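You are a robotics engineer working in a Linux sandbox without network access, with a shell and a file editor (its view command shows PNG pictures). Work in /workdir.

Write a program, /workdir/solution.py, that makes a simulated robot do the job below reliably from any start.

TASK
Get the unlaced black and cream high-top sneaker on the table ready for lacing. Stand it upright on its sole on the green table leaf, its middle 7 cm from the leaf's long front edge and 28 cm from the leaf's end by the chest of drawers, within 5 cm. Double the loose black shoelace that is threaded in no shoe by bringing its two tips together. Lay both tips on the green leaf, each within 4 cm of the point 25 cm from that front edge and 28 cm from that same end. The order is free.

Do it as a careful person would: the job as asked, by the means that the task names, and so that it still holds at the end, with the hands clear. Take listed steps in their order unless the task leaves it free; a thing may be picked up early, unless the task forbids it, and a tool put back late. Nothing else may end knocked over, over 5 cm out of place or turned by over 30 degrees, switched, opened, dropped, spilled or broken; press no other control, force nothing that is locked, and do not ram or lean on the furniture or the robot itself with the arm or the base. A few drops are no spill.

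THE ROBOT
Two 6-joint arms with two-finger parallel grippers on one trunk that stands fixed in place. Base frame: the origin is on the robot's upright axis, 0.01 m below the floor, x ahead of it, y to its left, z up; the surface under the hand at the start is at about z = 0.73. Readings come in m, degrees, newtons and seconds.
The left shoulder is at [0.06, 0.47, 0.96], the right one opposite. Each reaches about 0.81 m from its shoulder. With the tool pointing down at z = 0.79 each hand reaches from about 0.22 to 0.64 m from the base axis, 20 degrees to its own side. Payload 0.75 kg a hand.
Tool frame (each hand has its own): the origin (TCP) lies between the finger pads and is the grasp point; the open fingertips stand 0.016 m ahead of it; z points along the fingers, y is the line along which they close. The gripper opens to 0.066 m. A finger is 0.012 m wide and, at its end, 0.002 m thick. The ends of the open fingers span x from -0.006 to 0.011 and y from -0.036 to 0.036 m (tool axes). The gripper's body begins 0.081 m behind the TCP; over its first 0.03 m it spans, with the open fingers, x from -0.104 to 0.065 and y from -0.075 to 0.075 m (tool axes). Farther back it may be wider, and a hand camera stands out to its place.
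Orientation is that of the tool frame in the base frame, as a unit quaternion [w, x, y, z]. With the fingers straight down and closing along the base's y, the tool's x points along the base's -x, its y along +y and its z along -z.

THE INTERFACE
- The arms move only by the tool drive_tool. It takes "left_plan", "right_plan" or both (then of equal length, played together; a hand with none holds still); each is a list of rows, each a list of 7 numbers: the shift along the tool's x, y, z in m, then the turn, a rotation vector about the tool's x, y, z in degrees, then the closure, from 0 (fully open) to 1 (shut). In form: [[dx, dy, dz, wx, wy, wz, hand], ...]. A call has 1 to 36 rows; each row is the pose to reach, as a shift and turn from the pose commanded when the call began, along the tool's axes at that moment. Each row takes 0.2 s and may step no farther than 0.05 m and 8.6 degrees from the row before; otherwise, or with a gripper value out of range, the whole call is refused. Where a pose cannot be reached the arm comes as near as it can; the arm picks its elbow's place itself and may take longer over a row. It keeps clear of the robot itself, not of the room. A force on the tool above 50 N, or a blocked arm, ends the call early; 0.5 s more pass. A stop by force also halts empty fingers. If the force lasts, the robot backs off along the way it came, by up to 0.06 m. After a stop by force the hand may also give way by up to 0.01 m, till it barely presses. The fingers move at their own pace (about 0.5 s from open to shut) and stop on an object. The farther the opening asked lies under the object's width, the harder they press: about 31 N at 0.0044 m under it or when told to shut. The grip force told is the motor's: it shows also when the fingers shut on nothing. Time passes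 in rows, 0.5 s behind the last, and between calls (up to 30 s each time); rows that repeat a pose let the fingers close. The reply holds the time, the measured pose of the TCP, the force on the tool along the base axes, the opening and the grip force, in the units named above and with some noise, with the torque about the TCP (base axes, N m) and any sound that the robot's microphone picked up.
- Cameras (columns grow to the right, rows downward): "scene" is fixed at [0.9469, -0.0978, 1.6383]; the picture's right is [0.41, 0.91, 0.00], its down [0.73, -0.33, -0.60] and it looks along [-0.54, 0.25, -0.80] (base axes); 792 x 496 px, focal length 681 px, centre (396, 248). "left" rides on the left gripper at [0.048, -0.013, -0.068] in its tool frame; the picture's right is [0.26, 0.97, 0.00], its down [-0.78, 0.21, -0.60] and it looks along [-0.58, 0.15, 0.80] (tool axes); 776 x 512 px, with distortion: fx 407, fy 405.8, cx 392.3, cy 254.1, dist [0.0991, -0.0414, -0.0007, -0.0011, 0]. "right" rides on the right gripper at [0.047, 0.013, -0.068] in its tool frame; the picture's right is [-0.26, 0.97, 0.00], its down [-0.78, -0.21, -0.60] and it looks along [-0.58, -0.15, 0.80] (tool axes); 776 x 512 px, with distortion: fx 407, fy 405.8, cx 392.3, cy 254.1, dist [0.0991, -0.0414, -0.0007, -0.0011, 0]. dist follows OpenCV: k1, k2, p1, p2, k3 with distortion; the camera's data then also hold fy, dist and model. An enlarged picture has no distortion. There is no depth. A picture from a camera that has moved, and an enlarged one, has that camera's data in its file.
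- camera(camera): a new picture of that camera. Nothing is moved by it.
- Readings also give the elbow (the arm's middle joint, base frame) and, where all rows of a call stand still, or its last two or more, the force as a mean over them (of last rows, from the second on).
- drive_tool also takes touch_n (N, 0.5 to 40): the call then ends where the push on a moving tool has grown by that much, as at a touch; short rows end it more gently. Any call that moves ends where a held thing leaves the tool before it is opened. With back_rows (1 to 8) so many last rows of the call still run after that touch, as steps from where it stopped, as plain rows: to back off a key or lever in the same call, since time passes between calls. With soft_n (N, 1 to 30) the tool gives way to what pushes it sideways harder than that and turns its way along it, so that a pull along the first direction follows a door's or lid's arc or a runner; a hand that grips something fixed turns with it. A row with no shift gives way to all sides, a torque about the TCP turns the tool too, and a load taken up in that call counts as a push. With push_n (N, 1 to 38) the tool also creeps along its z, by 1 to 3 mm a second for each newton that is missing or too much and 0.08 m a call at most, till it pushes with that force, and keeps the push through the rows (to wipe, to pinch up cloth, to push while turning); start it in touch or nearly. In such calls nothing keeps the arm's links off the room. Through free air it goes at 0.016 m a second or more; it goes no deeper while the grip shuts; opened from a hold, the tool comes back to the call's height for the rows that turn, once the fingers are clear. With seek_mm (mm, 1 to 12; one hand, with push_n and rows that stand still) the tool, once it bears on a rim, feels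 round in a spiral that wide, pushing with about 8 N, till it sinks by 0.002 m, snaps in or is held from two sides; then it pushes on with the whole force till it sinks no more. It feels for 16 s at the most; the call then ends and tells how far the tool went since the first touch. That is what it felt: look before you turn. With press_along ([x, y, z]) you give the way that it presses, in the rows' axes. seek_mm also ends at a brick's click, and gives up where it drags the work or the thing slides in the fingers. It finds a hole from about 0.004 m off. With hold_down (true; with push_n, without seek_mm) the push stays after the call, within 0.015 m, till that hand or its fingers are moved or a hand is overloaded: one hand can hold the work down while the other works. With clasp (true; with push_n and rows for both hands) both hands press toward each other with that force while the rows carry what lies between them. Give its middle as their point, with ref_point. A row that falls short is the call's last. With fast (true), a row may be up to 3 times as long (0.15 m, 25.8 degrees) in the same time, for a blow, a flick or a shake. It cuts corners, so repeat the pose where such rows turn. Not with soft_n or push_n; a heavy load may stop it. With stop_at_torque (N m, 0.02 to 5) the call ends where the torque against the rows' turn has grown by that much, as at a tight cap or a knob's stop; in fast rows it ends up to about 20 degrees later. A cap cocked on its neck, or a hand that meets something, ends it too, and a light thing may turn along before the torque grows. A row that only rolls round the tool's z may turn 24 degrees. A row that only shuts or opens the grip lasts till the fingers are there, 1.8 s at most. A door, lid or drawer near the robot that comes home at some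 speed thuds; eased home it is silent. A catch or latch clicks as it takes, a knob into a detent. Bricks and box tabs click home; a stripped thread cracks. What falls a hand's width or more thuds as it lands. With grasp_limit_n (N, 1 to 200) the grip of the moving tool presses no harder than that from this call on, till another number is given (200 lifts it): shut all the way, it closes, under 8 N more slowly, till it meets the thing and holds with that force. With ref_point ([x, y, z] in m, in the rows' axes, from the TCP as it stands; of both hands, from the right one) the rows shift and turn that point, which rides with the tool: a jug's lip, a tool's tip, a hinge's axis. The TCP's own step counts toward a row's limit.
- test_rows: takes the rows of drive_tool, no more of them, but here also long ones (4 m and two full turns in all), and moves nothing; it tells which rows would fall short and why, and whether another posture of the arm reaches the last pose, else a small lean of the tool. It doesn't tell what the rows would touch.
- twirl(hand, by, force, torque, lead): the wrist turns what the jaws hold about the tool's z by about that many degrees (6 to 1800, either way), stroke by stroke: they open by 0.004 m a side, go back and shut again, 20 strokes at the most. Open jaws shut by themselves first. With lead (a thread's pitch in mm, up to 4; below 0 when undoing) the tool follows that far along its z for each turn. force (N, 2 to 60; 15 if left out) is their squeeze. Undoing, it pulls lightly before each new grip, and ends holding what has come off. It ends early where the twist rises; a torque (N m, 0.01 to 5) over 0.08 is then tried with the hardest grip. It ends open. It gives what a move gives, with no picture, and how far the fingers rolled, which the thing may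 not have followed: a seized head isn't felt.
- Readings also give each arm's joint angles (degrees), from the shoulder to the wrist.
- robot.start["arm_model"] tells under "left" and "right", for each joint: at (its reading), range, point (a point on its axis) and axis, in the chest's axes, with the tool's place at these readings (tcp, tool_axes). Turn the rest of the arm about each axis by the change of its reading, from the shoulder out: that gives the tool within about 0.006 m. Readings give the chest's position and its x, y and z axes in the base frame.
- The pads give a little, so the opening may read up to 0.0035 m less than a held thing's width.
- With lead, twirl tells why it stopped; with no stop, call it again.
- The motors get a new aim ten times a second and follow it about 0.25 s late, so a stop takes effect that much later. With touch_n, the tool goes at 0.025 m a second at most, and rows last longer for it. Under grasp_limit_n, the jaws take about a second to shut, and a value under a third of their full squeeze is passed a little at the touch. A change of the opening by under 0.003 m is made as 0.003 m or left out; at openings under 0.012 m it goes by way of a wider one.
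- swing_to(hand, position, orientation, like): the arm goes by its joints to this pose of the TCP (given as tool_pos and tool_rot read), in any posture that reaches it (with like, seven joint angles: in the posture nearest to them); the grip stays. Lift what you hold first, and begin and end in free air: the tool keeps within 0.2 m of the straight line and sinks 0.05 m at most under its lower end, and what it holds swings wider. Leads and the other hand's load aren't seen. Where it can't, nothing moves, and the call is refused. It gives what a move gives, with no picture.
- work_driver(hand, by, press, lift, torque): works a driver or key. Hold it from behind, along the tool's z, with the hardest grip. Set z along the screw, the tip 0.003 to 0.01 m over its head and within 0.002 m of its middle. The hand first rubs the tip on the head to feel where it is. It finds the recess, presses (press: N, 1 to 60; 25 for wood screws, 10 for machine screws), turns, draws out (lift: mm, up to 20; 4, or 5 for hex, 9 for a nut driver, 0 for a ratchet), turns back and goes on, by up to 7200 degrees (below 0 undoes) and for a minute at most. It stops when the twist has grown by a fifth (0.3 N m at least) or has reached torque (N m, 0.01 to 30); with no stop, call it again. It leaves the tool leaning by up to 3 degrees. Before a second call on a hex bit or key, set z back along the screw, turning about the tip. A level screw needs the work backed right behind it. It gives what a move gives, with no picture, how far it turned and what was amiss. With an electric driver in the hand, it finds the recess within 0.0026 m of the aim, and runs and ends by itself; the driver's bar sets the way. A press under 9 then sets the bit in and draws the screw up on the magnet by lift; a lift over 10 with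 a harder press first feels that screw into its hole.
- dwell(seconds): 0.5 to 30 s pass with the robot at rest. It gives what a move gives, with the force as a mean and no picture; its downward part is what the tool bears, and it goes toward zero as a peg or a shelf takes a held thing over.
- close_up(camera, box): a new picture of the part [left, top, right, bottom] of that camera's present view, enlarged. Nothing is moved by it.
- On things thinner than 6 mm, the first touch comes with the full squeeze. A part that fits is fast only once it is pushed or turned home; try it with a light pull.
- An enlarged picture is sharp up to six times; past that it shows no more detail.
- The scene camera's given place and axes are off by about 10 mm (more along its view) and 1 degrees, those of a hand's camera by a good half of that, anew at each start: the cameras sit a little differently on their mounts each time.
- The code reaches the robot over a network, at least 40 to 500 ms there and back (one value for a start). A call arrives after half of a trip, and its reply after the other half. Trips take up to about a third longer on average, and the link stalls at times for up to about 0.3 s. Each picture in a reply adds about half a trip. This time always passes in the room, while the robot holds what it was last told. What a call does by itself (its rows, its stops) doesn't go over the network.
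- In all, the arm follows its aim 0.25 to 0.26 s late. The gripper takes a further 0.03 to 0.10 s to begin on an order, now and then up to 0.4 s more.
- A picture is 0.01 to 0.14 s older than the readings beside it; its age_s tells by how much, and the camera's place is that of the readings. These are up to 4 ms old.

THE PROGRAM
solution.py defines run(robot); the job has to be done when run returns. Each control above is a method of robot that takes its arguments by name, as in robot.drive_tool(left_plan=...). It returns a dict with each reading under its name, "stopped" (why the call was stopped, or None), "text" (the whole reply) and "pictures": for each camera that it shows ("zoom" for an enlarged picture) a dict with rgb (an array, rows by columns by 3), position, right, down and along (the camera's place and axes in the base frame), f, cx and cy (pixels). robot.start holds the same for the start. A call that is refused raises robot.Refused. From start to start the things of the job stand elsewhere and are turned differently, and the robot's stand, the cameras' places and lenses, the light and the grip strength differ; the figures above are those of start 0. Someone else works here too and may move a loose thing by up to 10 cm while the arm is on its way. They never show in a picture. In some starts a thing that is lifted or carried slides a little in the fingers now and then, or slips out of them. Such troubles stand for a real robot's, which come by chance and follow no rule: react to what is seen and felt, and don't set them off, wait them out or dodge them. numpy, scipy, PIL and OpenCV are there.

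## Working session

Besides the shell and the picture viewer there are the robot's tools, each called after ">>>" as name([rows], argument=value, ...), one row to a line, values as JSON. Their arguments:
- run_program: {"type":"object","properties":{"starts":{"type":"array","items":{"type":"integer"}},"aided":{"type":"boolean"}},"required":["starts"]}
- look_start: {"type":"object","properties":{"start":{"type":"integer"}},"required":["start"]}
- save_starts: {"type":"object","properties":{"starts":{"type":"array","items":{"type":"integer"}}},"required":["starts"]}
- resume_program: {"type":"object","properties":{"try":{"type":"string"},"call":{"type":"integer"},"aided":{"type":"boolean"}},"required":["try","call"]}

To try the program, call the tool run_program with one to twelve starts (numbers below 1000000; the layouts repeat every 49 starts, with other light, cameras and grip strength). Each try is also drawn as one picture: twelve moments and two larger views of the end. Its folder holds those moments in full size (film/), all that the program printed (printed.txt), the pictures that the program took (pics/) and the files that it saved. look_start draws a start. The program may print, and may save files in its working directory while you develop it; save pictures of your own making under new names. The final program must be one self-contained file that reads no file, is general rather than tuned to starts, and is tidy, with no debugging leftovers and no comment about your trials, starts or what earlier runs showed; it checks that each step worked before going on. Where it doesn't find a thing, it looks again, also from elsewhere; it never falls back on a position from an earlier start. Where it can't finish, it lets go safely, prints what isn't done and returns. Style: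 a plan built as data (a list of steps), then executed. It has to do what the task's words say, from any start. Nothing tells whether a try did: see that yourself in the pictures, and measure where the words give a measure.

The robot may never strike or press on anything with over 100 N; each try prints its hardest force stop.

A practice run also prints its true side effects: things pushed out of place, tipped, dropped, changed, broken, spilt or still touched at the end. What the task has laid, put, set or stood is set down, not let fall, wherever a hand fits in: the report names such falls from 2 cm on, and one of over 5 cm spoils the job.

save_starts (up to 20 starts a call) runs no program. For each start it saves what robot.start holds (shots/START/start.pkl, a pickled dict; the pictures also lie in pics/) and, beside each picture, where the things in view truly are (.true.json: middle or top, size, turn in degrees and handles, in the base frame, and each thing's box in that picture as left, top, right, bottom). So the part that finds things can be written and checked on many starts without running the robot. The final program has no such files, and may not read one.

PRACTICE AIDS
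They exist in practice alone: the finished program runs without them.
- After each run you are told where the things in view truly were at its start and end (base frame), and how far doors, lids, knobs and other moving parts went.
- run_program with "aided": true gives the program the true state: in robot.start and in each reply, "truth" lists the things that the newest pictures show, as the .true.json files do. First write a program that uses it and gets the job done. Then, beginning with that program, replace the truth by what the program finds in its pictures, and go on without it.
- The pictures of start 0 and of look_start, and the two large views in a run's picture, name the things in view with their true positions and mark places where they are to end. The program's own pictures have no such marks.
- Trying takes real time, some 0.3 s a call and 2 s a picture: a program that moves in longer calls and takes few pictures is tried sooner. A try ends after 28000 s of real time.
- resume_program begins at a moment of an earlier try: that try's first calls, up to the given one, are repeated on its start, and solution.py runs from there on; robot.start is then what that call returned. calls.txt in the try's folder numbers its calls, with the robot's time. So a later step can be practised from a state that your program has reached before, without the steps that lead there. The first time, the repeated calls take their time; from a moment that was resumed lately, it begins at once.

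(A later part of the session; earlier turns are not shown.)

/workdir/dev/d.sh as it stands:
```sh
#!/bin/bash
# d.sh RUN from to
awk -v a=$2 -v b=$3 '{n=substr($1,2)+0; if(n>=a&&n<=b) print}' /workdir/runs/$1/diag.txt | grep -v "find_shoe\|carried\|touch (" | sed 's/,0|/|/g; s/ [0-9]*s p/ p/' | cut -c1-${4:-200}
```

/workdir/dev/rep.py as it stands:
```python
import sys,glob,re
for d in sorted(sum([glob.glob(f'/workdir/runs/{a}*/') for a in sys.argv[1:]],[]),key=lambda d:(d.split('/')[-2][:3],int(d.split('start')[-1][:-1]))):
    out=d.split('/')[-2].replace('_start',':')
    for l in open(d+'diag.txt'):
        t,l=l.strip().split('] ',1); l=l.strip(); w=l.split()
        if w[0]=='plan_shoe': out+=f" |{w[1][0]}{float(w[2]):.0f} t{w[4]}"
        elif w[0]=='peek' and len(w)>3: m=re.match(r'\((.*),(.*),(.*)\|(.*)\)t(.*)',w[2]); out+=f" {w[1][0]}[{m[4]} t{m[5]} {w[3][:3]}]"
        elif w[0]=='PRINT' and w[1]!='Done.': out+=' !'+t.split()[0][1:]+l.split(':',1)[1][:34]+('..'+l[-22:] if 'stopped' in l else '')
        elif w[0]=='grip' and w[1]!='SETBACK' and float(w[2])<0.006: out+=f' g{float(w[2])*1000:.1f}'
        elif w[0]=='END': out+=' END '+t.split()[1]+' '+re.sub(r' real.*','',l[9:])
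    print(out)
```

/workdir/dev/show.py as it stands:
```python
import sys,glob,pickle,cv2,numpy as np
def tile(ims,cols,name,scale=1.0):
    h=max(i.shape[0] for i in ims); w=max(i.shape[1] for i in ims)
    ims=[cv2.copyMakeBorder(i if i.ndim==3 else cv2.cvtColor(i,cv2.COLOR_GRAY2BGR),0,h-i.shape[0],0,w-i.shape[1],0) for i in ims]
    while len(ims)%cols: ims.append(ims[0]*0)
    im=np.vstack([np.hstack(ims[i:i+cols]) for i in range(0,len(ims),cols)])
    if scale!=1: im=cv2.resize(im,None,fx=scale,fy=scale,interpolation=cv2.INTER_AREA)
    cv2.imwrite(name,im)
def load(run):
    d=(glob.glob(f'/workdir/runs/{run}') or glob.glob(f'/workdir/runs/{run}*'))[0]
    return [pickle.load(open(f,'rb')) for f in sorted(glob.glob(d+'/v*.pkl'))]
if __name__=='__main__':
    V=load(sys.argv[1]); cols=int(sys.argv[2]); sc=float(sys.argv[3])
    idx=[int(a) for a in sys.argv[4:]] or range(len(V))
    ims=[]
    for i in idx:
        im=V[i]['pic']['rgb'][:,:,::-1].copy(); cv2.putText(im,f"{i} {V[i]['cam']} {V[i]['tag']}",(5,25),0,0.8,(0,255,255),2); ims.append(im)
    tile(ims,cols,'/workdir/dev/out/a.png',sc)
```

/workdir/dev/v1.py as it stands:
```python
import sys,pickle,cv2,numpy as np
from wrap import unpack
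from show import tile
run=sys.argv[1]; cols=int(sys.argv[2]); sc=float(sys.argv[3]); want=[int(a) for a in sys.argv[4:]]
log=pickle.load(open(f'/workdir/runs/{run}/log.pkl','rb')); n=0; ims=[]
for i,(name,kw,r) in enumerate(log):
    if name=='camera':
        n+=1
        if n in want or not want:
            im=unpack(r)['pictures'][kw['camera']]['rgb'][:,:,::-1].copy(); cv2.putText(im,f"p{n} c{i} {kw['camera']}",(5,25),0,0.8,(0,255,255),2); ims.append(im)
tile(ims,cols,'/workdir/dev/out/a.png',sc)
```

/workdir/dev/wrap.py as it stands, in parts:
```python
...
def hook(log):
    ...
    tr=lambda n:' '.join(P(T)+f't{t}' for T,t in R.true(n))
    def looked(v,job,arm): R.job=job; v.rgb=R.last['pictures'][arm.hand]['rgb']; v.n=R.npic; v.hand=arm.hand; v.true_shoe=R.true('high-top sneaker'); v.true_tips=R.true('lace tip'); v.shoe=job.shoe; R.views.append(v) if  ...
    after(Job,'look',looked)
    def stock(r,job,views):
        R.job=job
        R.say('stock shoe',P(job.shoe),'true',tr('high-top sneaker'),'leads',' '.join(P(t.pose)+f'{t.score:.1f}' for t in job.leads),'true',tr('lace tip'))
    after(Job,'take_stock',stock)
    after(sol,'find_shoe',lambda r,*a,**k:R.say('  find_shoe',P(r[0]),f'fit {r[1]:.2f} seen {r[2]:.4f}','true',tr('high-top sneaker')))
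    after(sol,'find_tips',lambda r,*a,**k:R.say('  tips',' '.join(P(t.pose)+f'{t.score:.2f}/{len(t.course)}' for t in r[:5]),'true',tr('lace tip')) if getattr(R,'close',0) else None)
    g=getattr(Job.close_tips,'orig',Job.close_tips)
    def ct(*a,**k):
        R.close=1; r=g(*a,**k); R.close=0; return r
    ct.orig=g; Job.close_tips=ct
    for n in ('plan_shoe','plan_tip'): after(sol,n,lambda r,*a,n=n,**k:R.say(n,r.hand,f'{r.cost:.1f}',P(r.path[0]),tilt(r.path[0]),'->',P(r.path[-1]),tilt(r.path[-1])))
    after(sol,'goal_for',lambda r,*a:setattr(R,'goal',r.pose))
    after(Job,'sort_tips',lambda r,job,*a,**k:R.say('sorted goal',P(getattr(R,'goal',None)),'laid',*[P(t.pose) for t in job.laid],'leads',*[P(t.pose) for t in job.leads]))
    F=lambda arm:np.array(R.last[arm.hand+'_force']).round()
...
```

View /workdir/dev/out/a.png

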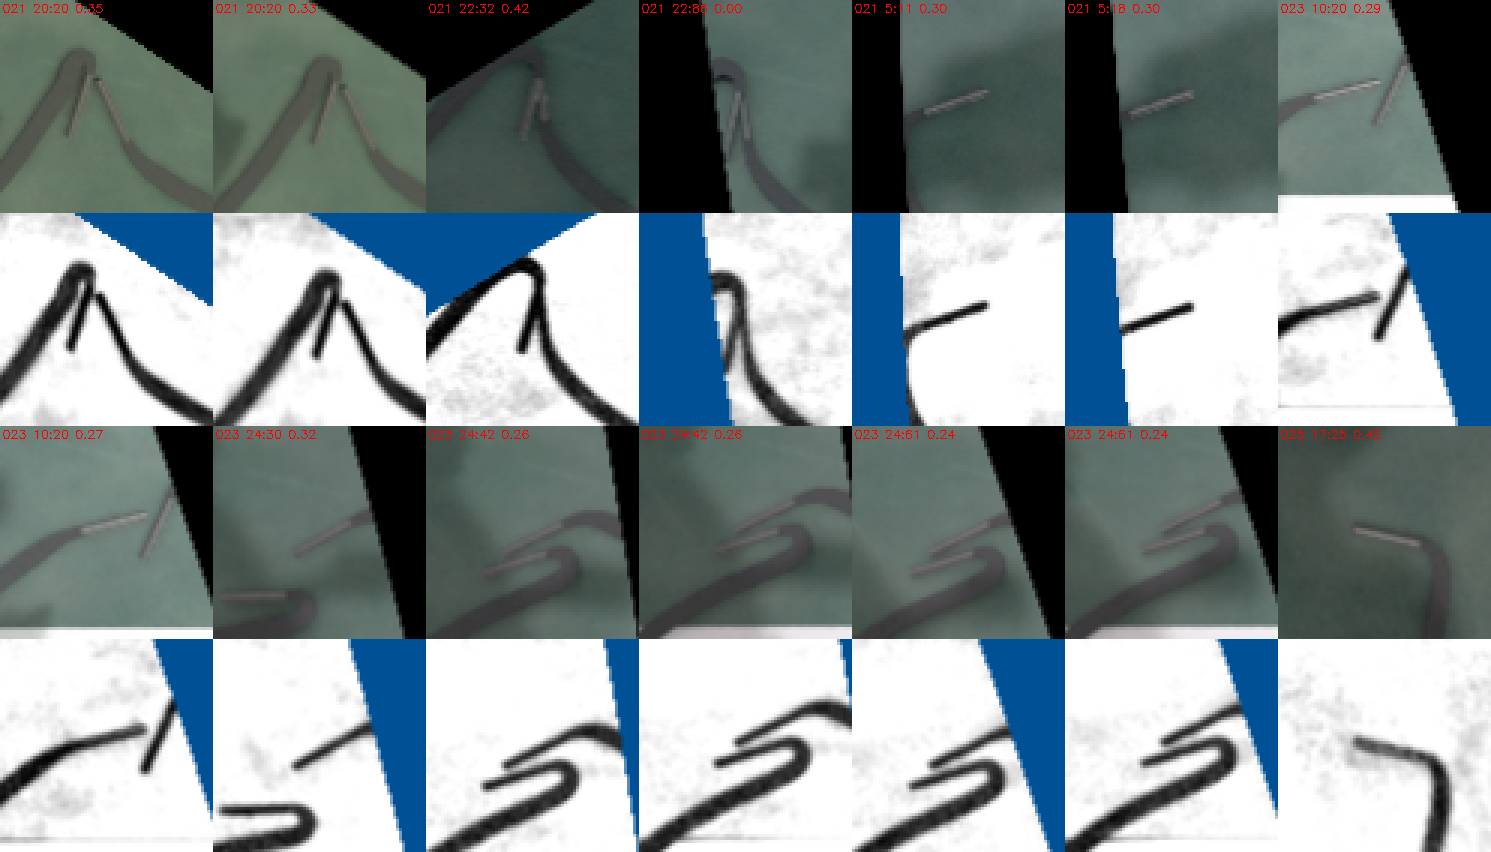

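>>> run_program(starts=[32,9,33,45,0,5,6,8,11,12,13,14], aided=true)

```text
start 32: the program ran to its end; ended at 826 s after 371 calls; force stops 0; side effects: none; picture: runs/026_start32/film.png
truly, at the start (base frame, m): high-top sneaker middle [0.536, 0.059, 0.791], turned -116.0 degrees; table front leaf top [0.342, 0.394, 0.715], turned -88.0 degrees; lace tip middle [0.499, 0.319, 0.716], turned 87.0 degrees; lace tip middle [0.484, -0.181, 0.716], turned 69.0 degrees; left-foot high-top tongue middle [0.534, 0.056, 0.804], turned to -0.6 degrees (shut -14.0, open 5.0); brass wire brush middle [0.622, 0.422, 0.728], turned 12.0 degrees; brass wire brush middle [0.626, 0.404, 0.719], turned 10.0 degrees; scrubbing brush middle [0.62, 0.464, 0.732], turned 11.0 degrees; steel wire brush middle [0.624, 0.438, 0.719], turned 11.0 degrees; toothbrush middle [0.596, 0.51, 0.754], turned 11.0 degrees; plastic tub middle [0.62, 0.549, 0.737], turned -85.0 degrees; shoelace middle [0.653, 0.126, 0.716]
truly, at the end (base frame, m): high-top sneaker middle [0.276, 0.074, 0.791], turned 93.0 degrees; table front leaf top [0.342, 0.394, 0.715], turned -88.0 degrees; lace tip middle [0.432, 0.078, 0.716], turned -145.0 degrees; lace tip middle [0.438, 0.057, 0.716], turned 62.0 degrees; left-foot high-top tongue middle [0.275, 0.077, 0.802], turned to -1.9 degrees (shut -14.0, open 5.0)
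truly, parts that move: left-foot high-top tongue turns from -14 (shut) to 5 (open) degrees: -0.6 at the start, -1.9 to -0.6 on the way, -1.9 at the end; shoe dryer door turns from 0 (shut) to 110 (open) degrees: 0 at the start, 0 to 0 on the way, 0 at the end
stand the sneaker at its place: a finger did not get into th
lay one lace tip at its place: no further lace tip is to be 
lay one lace tip at its place: the aglet is not between the 
Done.

start 9: the program ran to its end; ended at 351 s after 196 calls; force stops 0; side effects: none; picture: runs/026_start9/film.png
truly, at the start (base frame, m): high-top sneaker middle [0.552, -0.092, 0.8], turned -59.0 degrees; table front leaf top [0.356, 0.382, 0.724], turned -92.0 degrees; lace tip middle [0.467, 0.295, 0.726], turned -62.0 degrees; shoe dryer door middle [0.653, -0.626, 0.892], turned to 0.0 degrees (shut 0.0, open 110.0); dryer start button middle [0.655, -0.798, 0.897], slid to -0.0 (shut 0.0, open 0.004); shoelace middle [0.624, 0.146, 0.726]; left-foot high-top tongue middle [0.554, -0.095, 0.813], turned to -0.6 degrees (shut -14.0, open 5.0); brass wire brush middle [0.64, 0.374, 0.729], turned 6.0 degrees; brass wire brush middle [0.637, 0.393, 0.738], turned 9.0 degrees; steel wire brush middle [0.64, 0.409, 0.729], turned 8.0 degrees; scrubbing brush middle [0.638, 0.435, 0.742], turned 7.0 degrees; toothbrush middle [0.617, 0.483, 0.763], turned 8.0 degrees
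truly, at the end (base frame, m): high-top sneaker middle [0.251, 0.07, 0.8], turned -101.0 degrees; table front leaf top [0.356, 0.382, 0.724], turned -92.0 degrees; lace tip middle [0.461, 0.055, 0.726], turned -33.0 degrees; lace tip middle [0.45, 0.054, 0.726], turned 155.0 degrees
truly, parts that move: shoe dryer door turns from 0 (shut) to 110 (open) degrees: 0 at the start, 0 to 0 on the way, 0 at the end; dryer start button slides from 0 (shut) to 4 (open) mm: -0 at the start, -0 to -0 on the way, -0 at the end; left-foot high-top tongue turns from -14 (shut) to 5 (open) degrees: -0.6 at the start, -1.8 to -0.6 on the way, -1.8 at the end
Done.

start 33: the program ran to its end; ended at 1051 s after 406 calls; force stops 0; side effects: none; picture: runs/026_start33/film.png
truly, at the start (base frame, m): high-top sneaker middle [0.566, -0.038, 0.799], turned -29.0 degrees; table front leaf top [0.364, 0.323, 0.723], turned -87.0 degrees; lace tip middle [0.461, 0.253, 0.725], turned 59.0 degrees; lace tip middle [0.423, -0.239, 0.725], turned -73.0 degrees; shoelace middle [0.429, 0.042, 0.725]; left-foot high-top tongue middle [0.569, -0.04, 0.812], turned to -0.6 degrees (shut -14.0, open 5.0); brass wire brush middle [0.643, 0.356, 0.737], turned 13.0 degrees; brass wire brush middle [0.648, 0.338, 0.728], turned 11.0 degrees; scrubbing brush middle [0.641, 0.399, 0.741], turned 12.0 degrees; steel wire brush middle [0.645, 0.373, 0.728], turned 12.0 degrees; toothbrush middle [0.616, 0.444, 0.762], turned 12.0 degrees
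truly, at the end (base frame, m): high-top sneaker middle [0.301, 0.008, 0.801], turned -78.0 degrees; table front leaf top [0.364, 0.323, 0.723], turned -87.0 degrees; lace tip middle [0.476, 0.035, 0.727], turned -161.0 degrees; lace tip middle [0.335, -0.149, 0.725], turned -12.0 degrees
truly, parts that move: left-foot high-top tongue turns from -14 (shut) to 5 (open) degrees: -0.6 at the start, -2.3 to -0.6 on the way, -2.3 at the end
lay the other tip beside it: no further lace tip is to be se
lay the other tip beside it: no further lace tip is to be se
lay the other tip beside it: no further lace tip is to be se
lay the other tip beside it: no further lace tip is to be se
lay the other tip beside it: no further lace tip is to be se
lay the other tip beside it: no further lace tip is to be se
lay the other tip beside it: no further lace tip is to be se
Not done: lay the other tip beside it; take the hands clear

start 45: the program ran to its end; ended at 415 s after 239 calls; force stops 0; side effects: none; picture: runs/026_start45/film.png
truly, at the start (base frame, m): high-top sneaker middle [0.506, -0.013, 0.791], turned 85.0 degrees; table front leaf top [0.274, 0.376, 0.715], turned -86.0 degrees; shoe dryer door middle [0.667, -0.599, 0.883], turned to 0.0 degrees (shut 0.0, open 110.0); brass wire brush middle [0.553, 0.413, 0.729], turned 14.0 degrees; brass wire brush middle [0.558, 0.396, 0.72], turned 12.0 degrees; scrubbing brush middle [0.55, 0.456, 0.733], turned 13.0 degrees; steel wire brush middle [0.554, 0.43, 0.72], turned 13.0 degrees; toothbrush middle [0.524, 0.501, 0.754], turned 13.0 degrees; shoelace middle [0.398, 0.103, 0.715]; plastic tub middle [0.547, 0.541, 0.738], turned -83.0 degrees; left-foot high-top tongue middle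 [0.507, -0.01, 0.804], turned to -0.6 degrees (shut -14.0, open 5.0); plastic tub middle [0.737, 0.448, 0.738], turned -81.0 degrees; shoe wax tin middle [0.698, 0.105, 0.724], turned -76.0 degrees; carton lid middle [0.873, 0.412, 0.919], turned to -0.0 degrees (shut 0.0, open 150.0); plastic tub middle [0.723, 0.568, 0.738], turned -84.0 degrees; shoe dryer middle [0.865, -0.615, 0.879], turned -86.0 degrees
truly, at the end (base frame, m): high-top sneaker middle [0.241, 0.051, 0.791], turned 93.0 degrees; table front leaf top [0.274, 0.376, 0.715], turned -86.0 degrees; lace tip middle [0.394, 0.072, 0.717], turned -79.0 degrees; lace tip middle [0.403, 0.044, 0.72], turned 71.0 degrees
truly, parts that move: shoe dryer door turns from 0 (shut) to 110 (open) degrees: 0 at the start, 0 to 0 on the way, 0 at the end; left-foot high-top tongue turns from -14 (shut) to 5 (open) degrees: -0.6 at the start, -1.8 to -0.6 on the way, -1.8 at the end; carton lid turns from 0 (shut) to 150 (open) degrees: -0 at the start, -0 to -0 on the way, -0 at the end; spray button slides from 0 (shut) to 6 (open) mm: -0 at the start, -0 to -0 on the way, -0 at the end
Done.

start 0: the program ran to its end; ended at 289 s after 146 calls; force stops 0; side effects: none; picture: runs/026_start0/film.png
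truly, at the start (base frame, m): high-top sneaker middle [0.531, 0.126, 0.805], turned -8.0 degrees; table front leaf top [0.327, 0.387, 0.73], turned -86.0 degrees; lace tip middle [0.468, 0.337, 0.731], turned 79.0 degrees; lace tip middle [0.487, -0.075, 0.731], turned 134.0 degrees; left-foot high-top tongue middle [0.534, 0.125, 0.818], turned to -0.6 degrees (shut -14.0, open 5.0); brass wire brush middle [0.611, 0.41, 0.734], turned 12.0 degrees; brass wire brush middle [0.606, 0.428, 0.743], turned 15.0 degrees; steel wire brush middle [0.607, 0.445, 0.734], turned 14.0 degrees; scrubbing brush middle [0.602, 0.471, 0.747], turned 13.0 degrees; shoelace middle [0.682, 0.176, 0.731]; toothbrush middle [0.576, 0.516, 0.768], turned 14.0 degrees; plastic tub middle [0.598, 0.555, 0.752], turned -82.0 degrees
truly, at the end (base frame, m): high-top sneaker middle [0.268, 0.074, 0.805], turned -96.0 degrees; table front leaf top [0.327, 0.387, 0.73], turned -86.0 degrees; lace tip middle [0.458, 0.092, 0.731], turned 179.0 degrees; lace tip middle [0.456, 0.072, 0.731], turned 93.0 degrees; left-foot high-top tongue middle [0.268, 0.071, 0.817], turned to -1.3 degrees (shut -14.0, open 5.0)
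truly, parts that move: left-foot high-top tongue turns from -14 (shut) to 5 (open) degrees: -0.6 at the start, -1.3 to -0.6 on the way, -1.3 at the end
lay one lace tip at its place: the aglet is not between the 
Done.

start 5: the program ran to its end; ended at 318 s after 165 calls; force stops 0; side effects: none; picture: runs/026_start5/film.png
truly, at the start (base frame, m): high-top sneaker middle [0.459, 0.001, 0.787], turned -176.0 degrees; table front leaf top [0.33, 0.351, 0.711], turned -93.0 degrees; lace tip middle [0.383, 0.214, 0.713], turned 97.0 degrees; lace tip middle [0.381, -0.185, 0.713], turned 106.0 degrees; left-foot high-top tongue middle [0.455, 0.001, 0.8], turned to -0.6 degrees (shut -14.0, open 5.0); brass wire brush middle [0.612, 0.356, 0.725], turned 8.0 degrees; brass wire brush middle [0.614, 0.338, 0.716], turned 5.0 degrees; shoelace middle [0.623, 0.076, 0.713]; steel wire brush middle [0.615, 0.372, 0.716], turned 7.0 degrees; scrubbing brush middle [0.613, 0.398, 0.729], turned 6.0 degrees; toothbrush middle [0.593, 0.446, 0.75], turned 7.0 degrees; plastic tub middle [0.62, 0.483, 0.734], turned -89.0 degrees
truly, at the end (base frame, m): high-top sneaker middle [0.243, 0.012, 0.787], turned 91.0 degrees; table front leaf top [0.33, 0.351, 0.711], turned -93.0 degrees; lace tip middle [0.406, 0.032, 0.713], turned -162.0 degrees; lace tip middle [0.418, 0.018, 0.713], turned 64.0 degrees
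truly, parts that move: left-foot high-top tongue turns from -14 (shut) to 5 (open) degrees: -0.6 at the start, -4.7 to 0.5 on the way, 0.5 at the end
Done.

start 6: the program ran to its end; ended at 351 s after 206 calls; force stops 0; side effects: none; picture: runs/026_start6/film.png
truly, at the start (base frame, m): high-top sneaker middle [0.544, -0.109, 0.796], turned -99.0 degrees; table front leaf top [0.318, 0.322, 0.721], turned -94.0 degrees; lace tip middle [0.453, 0.211, 0.722], turned 119.0 degrees; lace tip middle [0.375, -0.174, 0.722], turned 95.0 degrees; left-foot high-top tongue middle [0.543, -0.112, 0.809], turned to -0.6 degrees (shut -14.0, open 5.0); tin lid middle [0.707, -0.223, 0.735], turned -114.0 degrees; shoe wax tin middle [0.707, -0.223, 0.729], turned -114.0 degrees; tin lid middle [0.692, -0.085, 0.726], turned -94.0 degrees; shoelace middle [0.612, 0.068, 0.722]; shoe wax tin middle [0.702, -0.002, 0.729], turned -84.0 degrees; brass wire brush middle [0.599, 0.322, 0.734], turned 7.0 degrees; brass wire brush middle [0.602, 0.304, 0.725], turned 4.0 degrees; steel wire brush middle [0.603, 0.339, 0.725], turned 6.0 degrees; scrubbing brush middle [0.602, 0.365, 0.738], turned 5.0 degrees; brush pot middle [0.827, -0.146, 0.771], turned -94.0 degrees
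truly, at the end (base frame, m): high-top sneaker middle [0.245, 0.001, 0.796], turned -86.0 degrees; table front leaf top [0.318, 0.322, 0.721], turned -94.0 degrees; lace tip middle [0.393, -0.003, 0.722], turned -168.0 degrees; lace tip middle [0.397, -0.023, 0.722], turned 49.0 degrees
truly, parts that move: left-foot high-top tongue turns from -14 (shut) to 5 (open) degrees: -0.6 at the start, -2 to 0.6 on the way, -2 at the end
Done.

start 8: the program ran to its end; ended at 312 s after 166 calls; force stops 0; side effects: none; picture: runs/026_start8/film.png
truly, at the start (base frame, m): high-top sneaker middle [0.507, -0.004, 0.796], turned 87.0 degrees; table front leaf top [0.314, 0.338, 0.721], turned -88.0 degrees; lace tip middle [0.361, 0.314, 0.722], turned 178.0 degrees; lace tip middle [0.392, -0.139, 0.722], turned 91.0 degrees; left-foot high-top tongue middle [0.507, 0.0, 0.809], turned to -0.6 degrees (shut -14.0, open 5.0); shoelace middle [0.631, 0.101, 0.722]
truly, at the end (base frame, m): high-top sneaker middle [0.248, 0.012, 0.796], turned 93.0 degrees; table front leaf top [0.314, 0.338, 0.721], turned -88.0 degrees; lace tip middle [0.419, 0.025, 0.722], turned -135.0 degrees; lace tip middle [0.43, 0.017, 0.722], turned 55.0 degrees
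truly, parts that move: left-foot high-top tongue turns from -14 (shut) to 5 (open) degrees: -0.6 at the start, -1.3 to -0.6 on the way, -1.3 at the end
Done.

start 11: the program ran to its end; ended at 325 s after 173 calls; force stops 0; side effects: none; picture: runs/026_start11/film.png
truly, at the start (base frame, m): high-top sneaker middle [0.555, -0.014, 0.797], turned -172.0 degrees; table front leaf top [0.349, 0.353, 0.722], turned -86.0 degrees; lace tip middle [0.485, 0.228, 0.723], turned 128.0 degrees; lace tip middle [0.521, -0.118, 0.723], turned 173.0 degrees; left-foot high-top tongue middle [0.552, -0.014, 0.81], turned to -0.6 degrees (shut -14.0, open 5.0); brass wire brush middle [0.627, 0.391, 0.735], turned 14.0 degrees; brass wire brush middle [0.632, 0.373, 0.726], turned 12.0 degrees; tin lid middle [0.775, 0.001, 0.727], turned -86.0 degrees; shoelace middle [0.705, 0.134, 0.723]; scrubbing brush middle [0.624, 0.434, 0.739], turned 13.0 degrees; steel wire brush middle [0.629, 0.408, 0.726], turned 13.0 degrees
truly, at the end (base frame, m): high-top sneaker middle [0.302, 0.031, 0.797], turned -80.0 degrees; table front leaf top [0.349, 0.353, 0.722], turned -86.0 degrees; lace tip middle [0.469, 0.054, 0.723], turned -175.0 degrees; lace tip middle [0.47, 0.039, 0.723], turned 142.0 degrees
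truly, parts that move: left-foot high-top tongue turns from -14 (shut) to 5 (open) degrees: -0.6 at the start, -3 to -0.6 on the way, -3 at the end; small spray bottle trigger turns from 0 (shut) to 20 (open) degrees: -0 at the start, -0 to -0 on the way, -0 at the end
Done.

start 12: the program ran to its end; ended at 419 s after 212 calls; force stops 1, the hardest at 53 N; side effects: none; picture: runs/026_start12/film.png
truly, at the start (base frame, m): high-top sneaker middle [0.518, 0.033, 0.804], turned -129.0 degrees; table front leaf top [0.373, 0.333, 0.728], turned -91.0 degrees; lace tip middle [0.475, -0.187, 0.73], turned 173.0 degrees; left-foot high-top tongue middle [0.515, 0.03, 0.817], turned to -0.6 degrees (shut -14.0, open 5.0); brass wire brush middle [0.654, 0.348, 0.742], turned 10.0 degrees; brass wire brush middle [0.657, 0.33, 0.733], turned 7.0 degrees; scrubbing brush middle [0.654, 0.391, 0.746], turned 8.0 degrees; steel wire brush middle [0.656, 0.364, 0.733], turned 9.0 degrees; toothbrush middle [0.632, 0.438, 0.767], turned 9.0 degrees; shoelace middle [0.664, 0.105, 0.73]; plastic tub middle [0.658, 0.475, 0.751], turned -87.0 degrees; plastic tub middle [0.84, 0.367, 0.751], turned -86.0 degrees; shoe wax tin middle [0.773, 0.029, 0.737], turned -81.0 degrees
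truly, at the end (base frame, m): high-top sneaker middle [0.285, 0.018, 0.804], turned 86.0 degrees; table front leaf top [0.373, 0.333, 0.728], turned -91.0 degrees; lace tip middle [0.478, 0.024, 0.73], turned 152.0 degrees; lace tip middle [0.468, 0.007, 0.73], turned 115.0 degrees
truly, parts that move: left-foot high-top tongue turns from -14 (shut) to 5 (open) degrees: -0.6 at the start, -2.9 to -0.6 on the way, -2.9 at the end
stand the sneaker at its place: the right hand was stopped: 
Done.

start 13: the program ran to its end; ended at 230 s after 134 calls; force stops 0; side effects: none; picture: runs/026_start13/film.png
truly, at the start (base frame, m): high-top sneaker middle [0.568, -0.056, 0.796], turned 54.0 degrees; table front leaf top [0.388, 0.318, 0.72], turned -95.0 degrees; lace tip middle [0.496, 0.237, 0.721], turned 102.0 degrees; lace tip middle [0.444, -0.244, 0.721], turned -74.0 degrees; left-foot high-top tongue middle [0.57, -0.053, 0.809], turned to -0.6 degrees (shut -14.0, open 5.0); brass wire brush middle [0.669, 0.313, 0.733], turned 6.0 degrees; brass wire brush middle [0.671, 0.295, 0.724], turned 3.0 degrees; shoelace middle [0.685, 0.049, 0.722]; steel wire brush middle [0.673, 0.329, 0.724], turned 5.0 degrees; scrubbing brush middle [0.672, 0.356, 0.737], turned 4.0 degrees; toothbrush middle [0.654, 0.404, 0.759], turned 5.0 degrees; tin lid middle [0.767, -0.234, 0.735], turned -115.0 degrees; tin lid middle [0.755, -0.095, 0.725], turned -95.0 degrees; shoe wax tin middle [0.767, -0.234, 0.728], turned -115.0 degrees
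truly, at the end (base frame, m): high-top sneaker middle [0.299, 0.008, 0.796], turned 80.0 degrees; table front leaf top [0.388, 0.318, 0.72], turned -95.0 degrees; lace tip middle [0.456, 0.004, 0.721], turned -166.0 degrees; lace tip middle [0.46, -0.014, 0.721], turned 169.0 degrees
truly, parts that move: left-foot high-top tongue turns from -14 (shut) to 5 (open) degrees: -0.6 at the start, -1.3 to -0.6 on the way, -1.3 at the end
Done.

start 14: the program ran to its end; ended at 253 s after 136 calls; force stops 0; side effects: none; picture: runs/026_start14/film.png
truly, at the start (base frame, m): high-top sneaker middle [0.558, 0.067, 0.805], turned -18.0 degrees; table front leaf top [0.394, 0.373, 0.729], turned -93.0 degrees; lace tip middle [0.49, 0.189, 0.731], turned -75.0 degrees; lace tip middle [0.482, -0.176, 0.731], turned -9.0 degrees; left-foot high-top tongue middle [0.561, 0.066, 0.818], turned to -0.5 degrees (shut -14.0, open 5.0); brass wire brush middle [0.675, 0.375, 0.743], turned 7.0 degrees; brass wire brush middle [0.678, 0.357, 0.734], turned 5.0 degrees; scrubbing brush middle [0.677, 0.418, 0.747], turned 6.0 degrees; toothbrush middle [0.658, 0.466, 0.768], turned 6.0 degrees; steel wire brush middle [0.679, 0.391, 0.734], turned 6.0 degrees; plastic tub middle [0.685, 0.502, 0.752], turned -90.0 degrees; shoelace middle [0.702, 0.114, 0.731]; tin lid middle [0.771, -0.031, 0.735], turned -93.0 degrees; tin lid middle [0.787, -0.169, 0.744], turned -113.0 degrees; shoe wax tin middle [0.787, -0.169, 0.738], turned -113.0 degrees
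truly, at the end (base frame, m): high-top sneaker middle [0.299, 0.056, 0.805], turned -94.0 degrees; table front leaf top [0.394, 0.373, 0.729], turned -93.0 degrees; lace tip middle [0.468, 0.054, 0.731], turned -69.0 degrees; lace tip middle [0.476, 0.044, 0.731], turned -115.0 degrees
truly, parts that move: left-foot high-top tongue turns from -14 (shut) to 5 (open) degrees: -0.5 at the start, -1.5 to -0.5 on the way, -1.5 at the end
Done.
```

```bash
cd /workdir/dev; python3 rep.py 026; ./d.sh 026_start32 0 330 190
```

```text
026:0 |l1 t5 p[-13 t2 o24] c[-97 t1 o24] g0.0 !64 the aglet is not between the fing g1.8 g1.6 END 288s (69,289,75|-100)t0 tips (260,294,1|175) (257,274,1|89)
026:5 |l9 t30 p[-173 t1 o15] f[-169 t5 o14] f[179 t4 o14] |r2 t13 p[-178 t1 o11] c[94 t9 o11] g1.7 g1.7 END 318s (81,254,76|94)t0 tips (243,283,2|-159) (255,270,2|67)
026:6 |r9 t24 p[-95 t0 o13] f[-93 t7 o12] f[-72 t0 o12] |l2 t5 p[-74 t2 o32] c[-75 t2 o32] |l2 t5 p[-77 t2 o26] c[-81 t2 o25] g1.7 g1.7 END 351s (100,272,75|-82)t0 tips (247,279,1|-164) (253,259,1|53)
026:8 |r6 t8 p[84 t1 o24] f[84 t1 o23] f[100 t1 o23] |l1 t13 p[100 t0 o12] c[91 t3 o12] g1.8 g2.0 END 311s (73,274,75|91)t0 tips (244,281,1|-137) (255,273,1|53)
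026:9 |r9 t18 p[-57 t0 o15] f[-55 t3 o14] f[-40 t4 o14] |l0 t5 p[-40 t2 o25] c[-98 t1 o24] g1.8 g1.7 g1.7 END 351s (56,282,76|-99)t0 tips (266,274,2|-31) (255,273,2|157)
026:11 |r27 t49 p[174 t1 o20] f[169 t12 o19] f[-172 t15 o18] |l2 t8 p[171 t0 o12] c[-86 t9 o11] g1.9 g1.9 END 325s (81,280,75|-84)t0 tips (249,291,1|-179) (249,276,1|138)
026:12 |l9 t18 p[-130 t0 o14] f[-125 t11 o11] f[-147 t13 o11] |r2 t5 p[-144 t0 o12] c[100 t0 o13] !69 the right hand was stopped: stopp..): the force on the to |r0 t5 p[97 t3 o28] c[88 t3 o28] g1.8 g1.8 END 419s (68,281,76|87)t0 tips (260,290,2|153) (251,273,2|116)
026:13 |r4 t24 p[52 t0 o16] c[89 t7 o14] g1.7 g1.7 END 230s (88,281,76|85)t0 tips (245,291,1|-161) (251,273,1|174)
026:14 |l3 t12 p[-14 t4 o36] c[-90 t8 o32] g1.7 g1.7 END 253s (72,276,76|-91)t0 tips (241,283,2|-66) (249,273,2|-112)
026:32 |l8 t13 !24 a finger did not get into the sne |l9 t7 p[-119 t1 o13] f[-116 t3 o12] f[-141 t7 o11] |r3 t5 p[-140 t3 o12] c[91 t4 o12] !163 no further lace tip is to be seen g0.4 !187 the aglet is not between the fing g0.8 g1.9 g1.7 g1.7 END 826s (73,280,76|91)t0 tips (229,279,1|-147) (234,257,1|60)
026:33 |l8 t19 p[-34 t0 o13] f[-35 t1 o13] f[-46 t3 o13] |r2 t19 p[-39 t0 o13] c[-82 t10 o12] g1.9 !156 no further lace tip is to be seen !192 no further lace tip is to be seen !236 no further lace tip is to be seen !275 no further lace tip is to be seen !320 no further lace tip is to be seen !353 no further lace tip is to be seen !398 no further lace tip is to be seen !400 lay the other tip beside it; take END 1051s (71,286,78|-81)t1 tips (247,304,4|-164) (96,128,2|-15)
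026:45 |r6 t5 p[81 t3 o20] f[80 t2 o20] f[96 t2 o20] |l3 t19 p[100 t1 o14] c[89 t10 o14] g2.0 g2.0 g1.7 g1.7 END 415s (94,276,76|89)t0 tips (249,286,2|-83) (256,257,5|67)
[14 p4] stock shoe (336,259|-118) true (332,256,76|-118)t0 leads (307,482|103)0.9 true (304,517,1|85)t0 (272,18,1|67)t3
[14 p4] plan_shoe left 8.3 (401,367,114|151) 13 -> (228,177,114|127) 13
[24 p6] PRINT stand the sneaker at its place: a finger did not get into the sneaker
[36 p10] stock shoe (336,261|-121) true (332,259,76|-121)t0 leads (307,481|103)1.0 true (304,517,1|85)t0 (272,18,1|67)t3
[36 p10] plan_shoe left 8.7 (350,346,122|-121) 7 -> (173,180,122|-145) 7
[48 p12] grip left 0.0137 (351,349,120|-122) [-10.   7.   6.]
[48 p12]    peek pinch (340,258,77|-119)t1 o13.7
[49 p12] flex -3 [ -7.   4. -12.] 30.0
[49 p12]    peek flex (349,255,110|-116)t3 o12.2
[52 p12] flex 1 [ 15. -14.   4.] 35.0
[52 p12]    peek flex (145,104,81|-141)t7 o11.3
[65 p16] stock shoe (154,101|-138) true (151,101,76|-138)t0 leads (306,482|102)1.7 true (304,517,1|85)t0 (272,18,1|67)t3
[65 p16] plan_shoe right 2.6 (238,132,122|-138) 5 -> (41,197,122|90) 5
[76 p18] grip right 0.0126 (241,125,123|-146) [7. 6. 8.]
[76 p18]    peek pinch (155,100,78|-140)t3 o12.6
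[104 p22] stock shoe (74,281|91) true (73,280,76|91)t0 leads (307,482|103)0.9 true (304,517,1|85)t0 (272,18,1|67)t3
[104 p22] plan_tip left 0.0 (308,477,16|103) 0 -> (255,291,16|-156) 0
[108 p23]   tips  true (304,517,1|85)t0 (272,18,1|67)t3
[119 p27] stock shoe (74,282|91) true (73,280,76|91)t0 leads (306,485|103)1.0 true (304,517,1|85)t0 (272,18,1|67)t3
[119 p27] plan_tip left 0.0 (308,480,16|103) 0 -> (254,292,16|-149) 0
[124 p28]   tips  true (304,517,1|85)t0 (272,18,1|67)t3
[154 p36] stock shoe (74,281|91) true (73,280,76|91)t0 leads (307,483|102)1.1 (419,489|-80)0.3 true (304,517,1|85)t0 (272,18,1|67)t3
[154 p36] plan_tip left 0.0 (308,478,16|102) 0 -> (254,291,16|-154) 0
[160 p37]   tips  true (304,517,1|85)t0 (272,18,1|67)t3
[160 p37] plan_tip left 1.0 (418,494,16|-80) 0 -> (251,294,16|-106) 0
[163 p38]   tips  true (272,18,1|67)t3
[163 p38] PRINT lay one lace tip at its place: no further lace tip is to be seen within reach
[173 p42] stock shoe (74,281|91) true (73,280,76|91)t0 leads (306,485|103)0.9 true (304,517,1|85)t0 (272,18,1|67)t3
[173 p42] plan_tip left 0.0 (308,480,16|103) 0 -> (255,291,16|-159) 0
[178 p43]   tips (305,493|108)0.89/21 true (304,517,1|85)t0 (272,18,1|67)t3
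[178 p43] plan_tip left 0.0 (306,488,16|108) 0 -> (254,292,16|-147) 0
[187 p43] grip left 0.0004 (307,487,15|108) [-21.   7.  15.]
[187 p43] PRINT lay one lace tip at its place: the aglet is not between the fingers
[190 p43] plan_tip left 0.0 (306,488,16|108) 0 -> (254,292,16|-147) 0
[192 p44]   tips (305,494|110)0.86/23 true (302,517,1|89)t0 (271,18,1|67)t3
[192 p44] plan_tip left 0.0 (307,489,16|110) 0 -> (254,292,16|-145) 0
[201 p44] grip left 0.0008 (304,487,15|109) [-22.   8.  15.]
[220 p45]   tips (227,277|-157)0.73/50 true (225,275,1|-154)t0 (271,18,1|67)t3
[220 p45] sorted goal (250,289|-145) laid leads (227,277|-157)
[220 p45] plan_tip left 0.0 (231,279,16|-157) 0 -> (272,284,16|-134) 0
[222 p46]   tips (228,277|-152)0.71/45 true (225,275,1|-154)t0 (271,18,1|67)t3
[222 p46] plan_tip left 0.0 (232,279,16|-152) 0 -> (271,285,16|-130) 0
[233 p46] grip left 0.0019 (235,277,17|-152) [-4.  4. 10.]
[252 p47]   tips (267,277|-132)0.61/50 true (265,275,1|-131)t0 (271,18,1|67)t3
[252 p47] sorted goal (250,271|-130) laid (267,277|-132) leads
[261 p51] stock shoe (74,282|91) true (73,280,76|91)t0 leads (268,277|-131)1.5 true (265,275,1|-131)t0 (271,18,1|67)t3
[284 p59] stock shoe (73,281|91) true (73,280,76|91)t0 leads (268,279|-130)3.1 (276,23|66)0.3 (294,360|87)0.3 true (265,275,1|-131)t0 (271,18,1|67)t3
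[284 p59] plan_tip right 2.3 (277,24,16|-114) 0 -> (248,271,18|-119) 36
[290 p60]   tips (276,21|69)0.49/47 true (265,275,1|-131)t0 (271,18,1|67)t3
[290 p60] plan_tip right 2.3 (277,22,16|-111) 0 -> (248,271,18|-117) 36
[299 p60] grip right 0.0017 (276,26,14|-111) [-17. -10.   9.]
[317 p61]   tips  true (265,275,1|-131)t0 (250,270,1|40)t0
[317 p61] sorted goal (250,280|65) laid (246,264|-132) leads (294,360|87)
[317 p61] plan_tip left 0.0 (293,355,16|87) 0 -> (251,285,16|-171) 0
[323 p62]   tips (294,345|86)0.17/18 true (265,275,1|-131)t0 (250,270,1|40)t0
[323 p62] plan_tip left 5.0 (270,281,16|-130) 0 -> (233,285,16|-147) 0
[323 p62] plan_tip left 0.0 (270,281,16|-130) 0 -> (233,285,16|-147) 0
[326 p63]   tips  true (265,275,1|-131)t0 (250,270,1|40)t0
[326 p63] plan_tip left 0.0 (270,282,16|-129) 0 -> (233,284,16|-146) 0
```

```bash
cd /workdir/dev; sed -i "s/after(sol,'find_tips'/after(sol,'clear_tips'/" wrap.py; ./d.sh 026_start32 326 380 190; python3 v1.py 026_start32 3 0.66 19 21 23 60 61 63
```

```text
[326 p63]   tips  true (265,275,1|-131)t0 (250,270,1|40)t0
[326 p63] plan_tip left 0.0 (270,282,16|-129) 0 -> (233,284,16|-146) 0
[336 p63] grip left 0.0017 (271,281,16|-129) [-5.  4. 11.]
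[355 p64]   tips (237,260|57)0.87/28 (232,281|-146)0.81/45 true (229,279,1|-147)t0 (234,257,1|60)t0
[355 p64] sorted goal (242,280|-146) laid (232,281|-146) (237,260|57) leads
[364 p68] stock shoe (74,281|91) true (73,280,76|91)t0 leads (236,257|59)3.1 (293,221|88)0.2 true (229,279,1|-147)t0 (234,257,1|60)t0
[365 p68] PRINT Done.
[366 p69] END shoe (73,280,76|91)t0 tips (229,279,1|-147) (234,257,1|60) real 1056 cpu 93
```

View /workdir/dev/out/a.png

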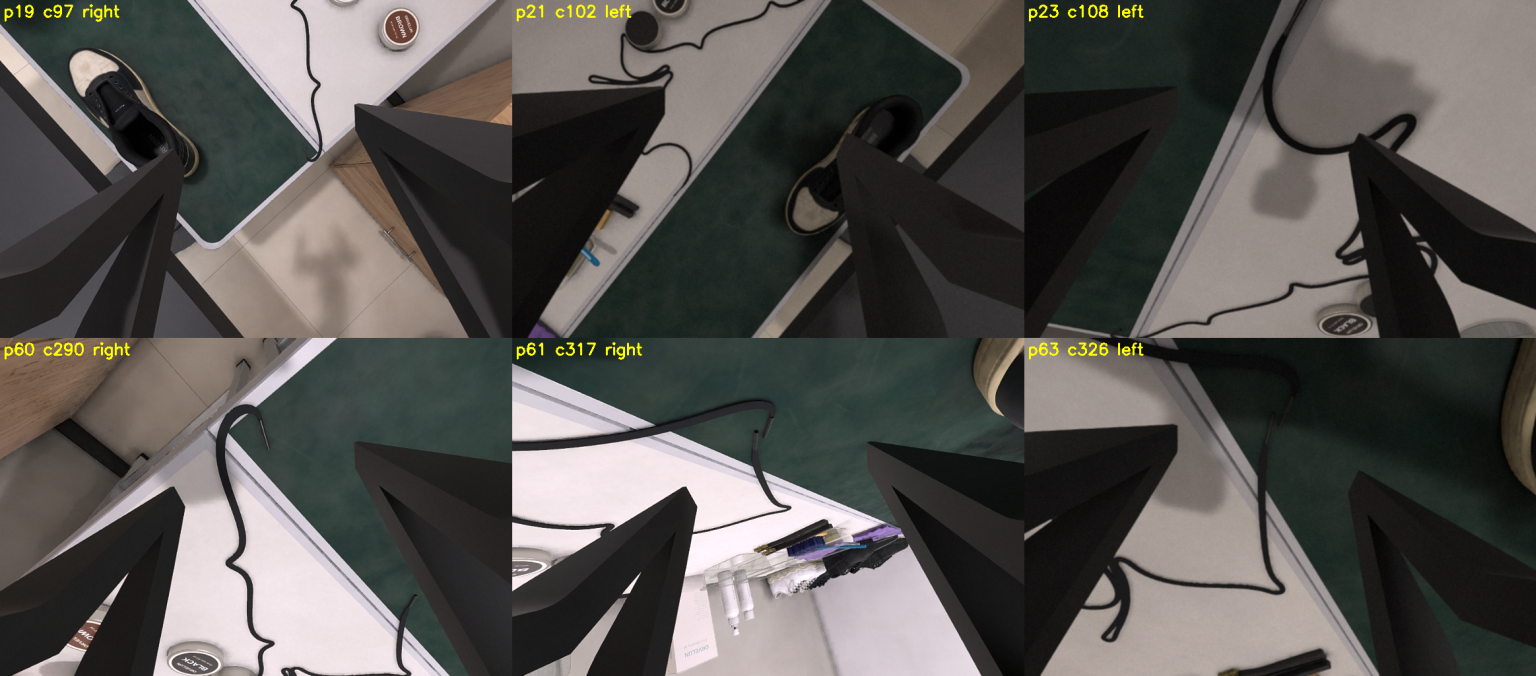

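```bash
cd /workdir/dev; ./d.sh 026_start33 0 160 190; python3 v1.py 026_start33 3 0.66 1 7 9 13 15 17
```

```text
[14 p4] stock shoe (335,226|-31) true (333,226,76|-32)t0 leads (182,34|-75)1.2 (243,523|57)1.1 true (243,523,2|56)t1 (180,33,2|-76)t1
[14 p4] plan_shoe left 7.9 (279,299,122|-22) 19 -> (173,222,122|-34) 19
[26 p6] grip left 0.0134 (278,298,122|-25) [-23.  27.   2.]
[26 p6]    peek pinch (331,228,76|-34)t0 o13.4
[28 p6] flex 2 [-17.  19. -10.] 24.0
[28 p6]    peek flex (329,224,108|-35)t1 o13.4
[32 p6] flex 4 [ 12. -26.   7.] 31.0
[32 p6]    peek flex (207,132,81|-46)t3 o13.1
[47 p10] stock shoe (207,132|-43) true (205,133,79|-44)t0 leads (244,524|55)1.1 (182,35|-73)0.5 true (243,523,2|56)t1 (181,33,2|-73)t1
[47 p10] plan_shoe right 1.8 (120,164,122|136) 19 -> (31,365,122|88) 19
[57 p12] grip right 0.0131 (120,164,122|135) [5. 4. 7.]
[57 p12]    peek pinch (202,134,79|-39)t0 o13.1
[86 p16] stock shoe (71,286|-81) true (71,286,78|-81)t1 leads (244,524|55)1.2 (98,128|-18)0.4 true (243,523,2|56)t1 (96,128,2|-15)t0
[86 p16] plan_tip left 0.2 (241,520,16|55) 0 -> (252,295,16|-142) 12
[90 p17]   tips (242,522|56)0.69/28 true (243,523,2|56)t1 (96,128,2|-15)t0
[90 p17] plan_tip left 0.7 (239,518,16|56) 0 -> (250,296,16|-127) 12
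[100 p17] grip left 0.0019 (240,517,15|56) [-7.  2. 17.]
[119 p18]   tips (245,304|-159)0.49/17 true (247,304,4|-164)t22 (96,128,2|-15)t0
[119 p18] sorted goal (250,289|-111) laid (245,304|-159) leads (98,128|-18)
[119 p18] plan_tip SETBACK a lace tip is out of reach
[128 p22] stock shoe (70,286|-80) true (71,286,78|-81)t1 leads (245,303|-162)0.7 (97,128|-14)0.4 true (247,304,4|-164)t22 (96,128,2|-15)t0
[128 p22] plan_tip SETBACK a lace tip is out of reach
[156 p30] stock shoe (71,286|-81) true (71,286,78|-81)t1 leads (246,303|-157)1.0 (98,129|-15)0.4 true (247,304,4|-164)t22 (96,128,2|-15)t0
[156 p30] plan_tip SETBACK a lace tip is out of reach
[156 p30] PRINT lay the other tip beside it: no further lace tip is to be seen within reach
```

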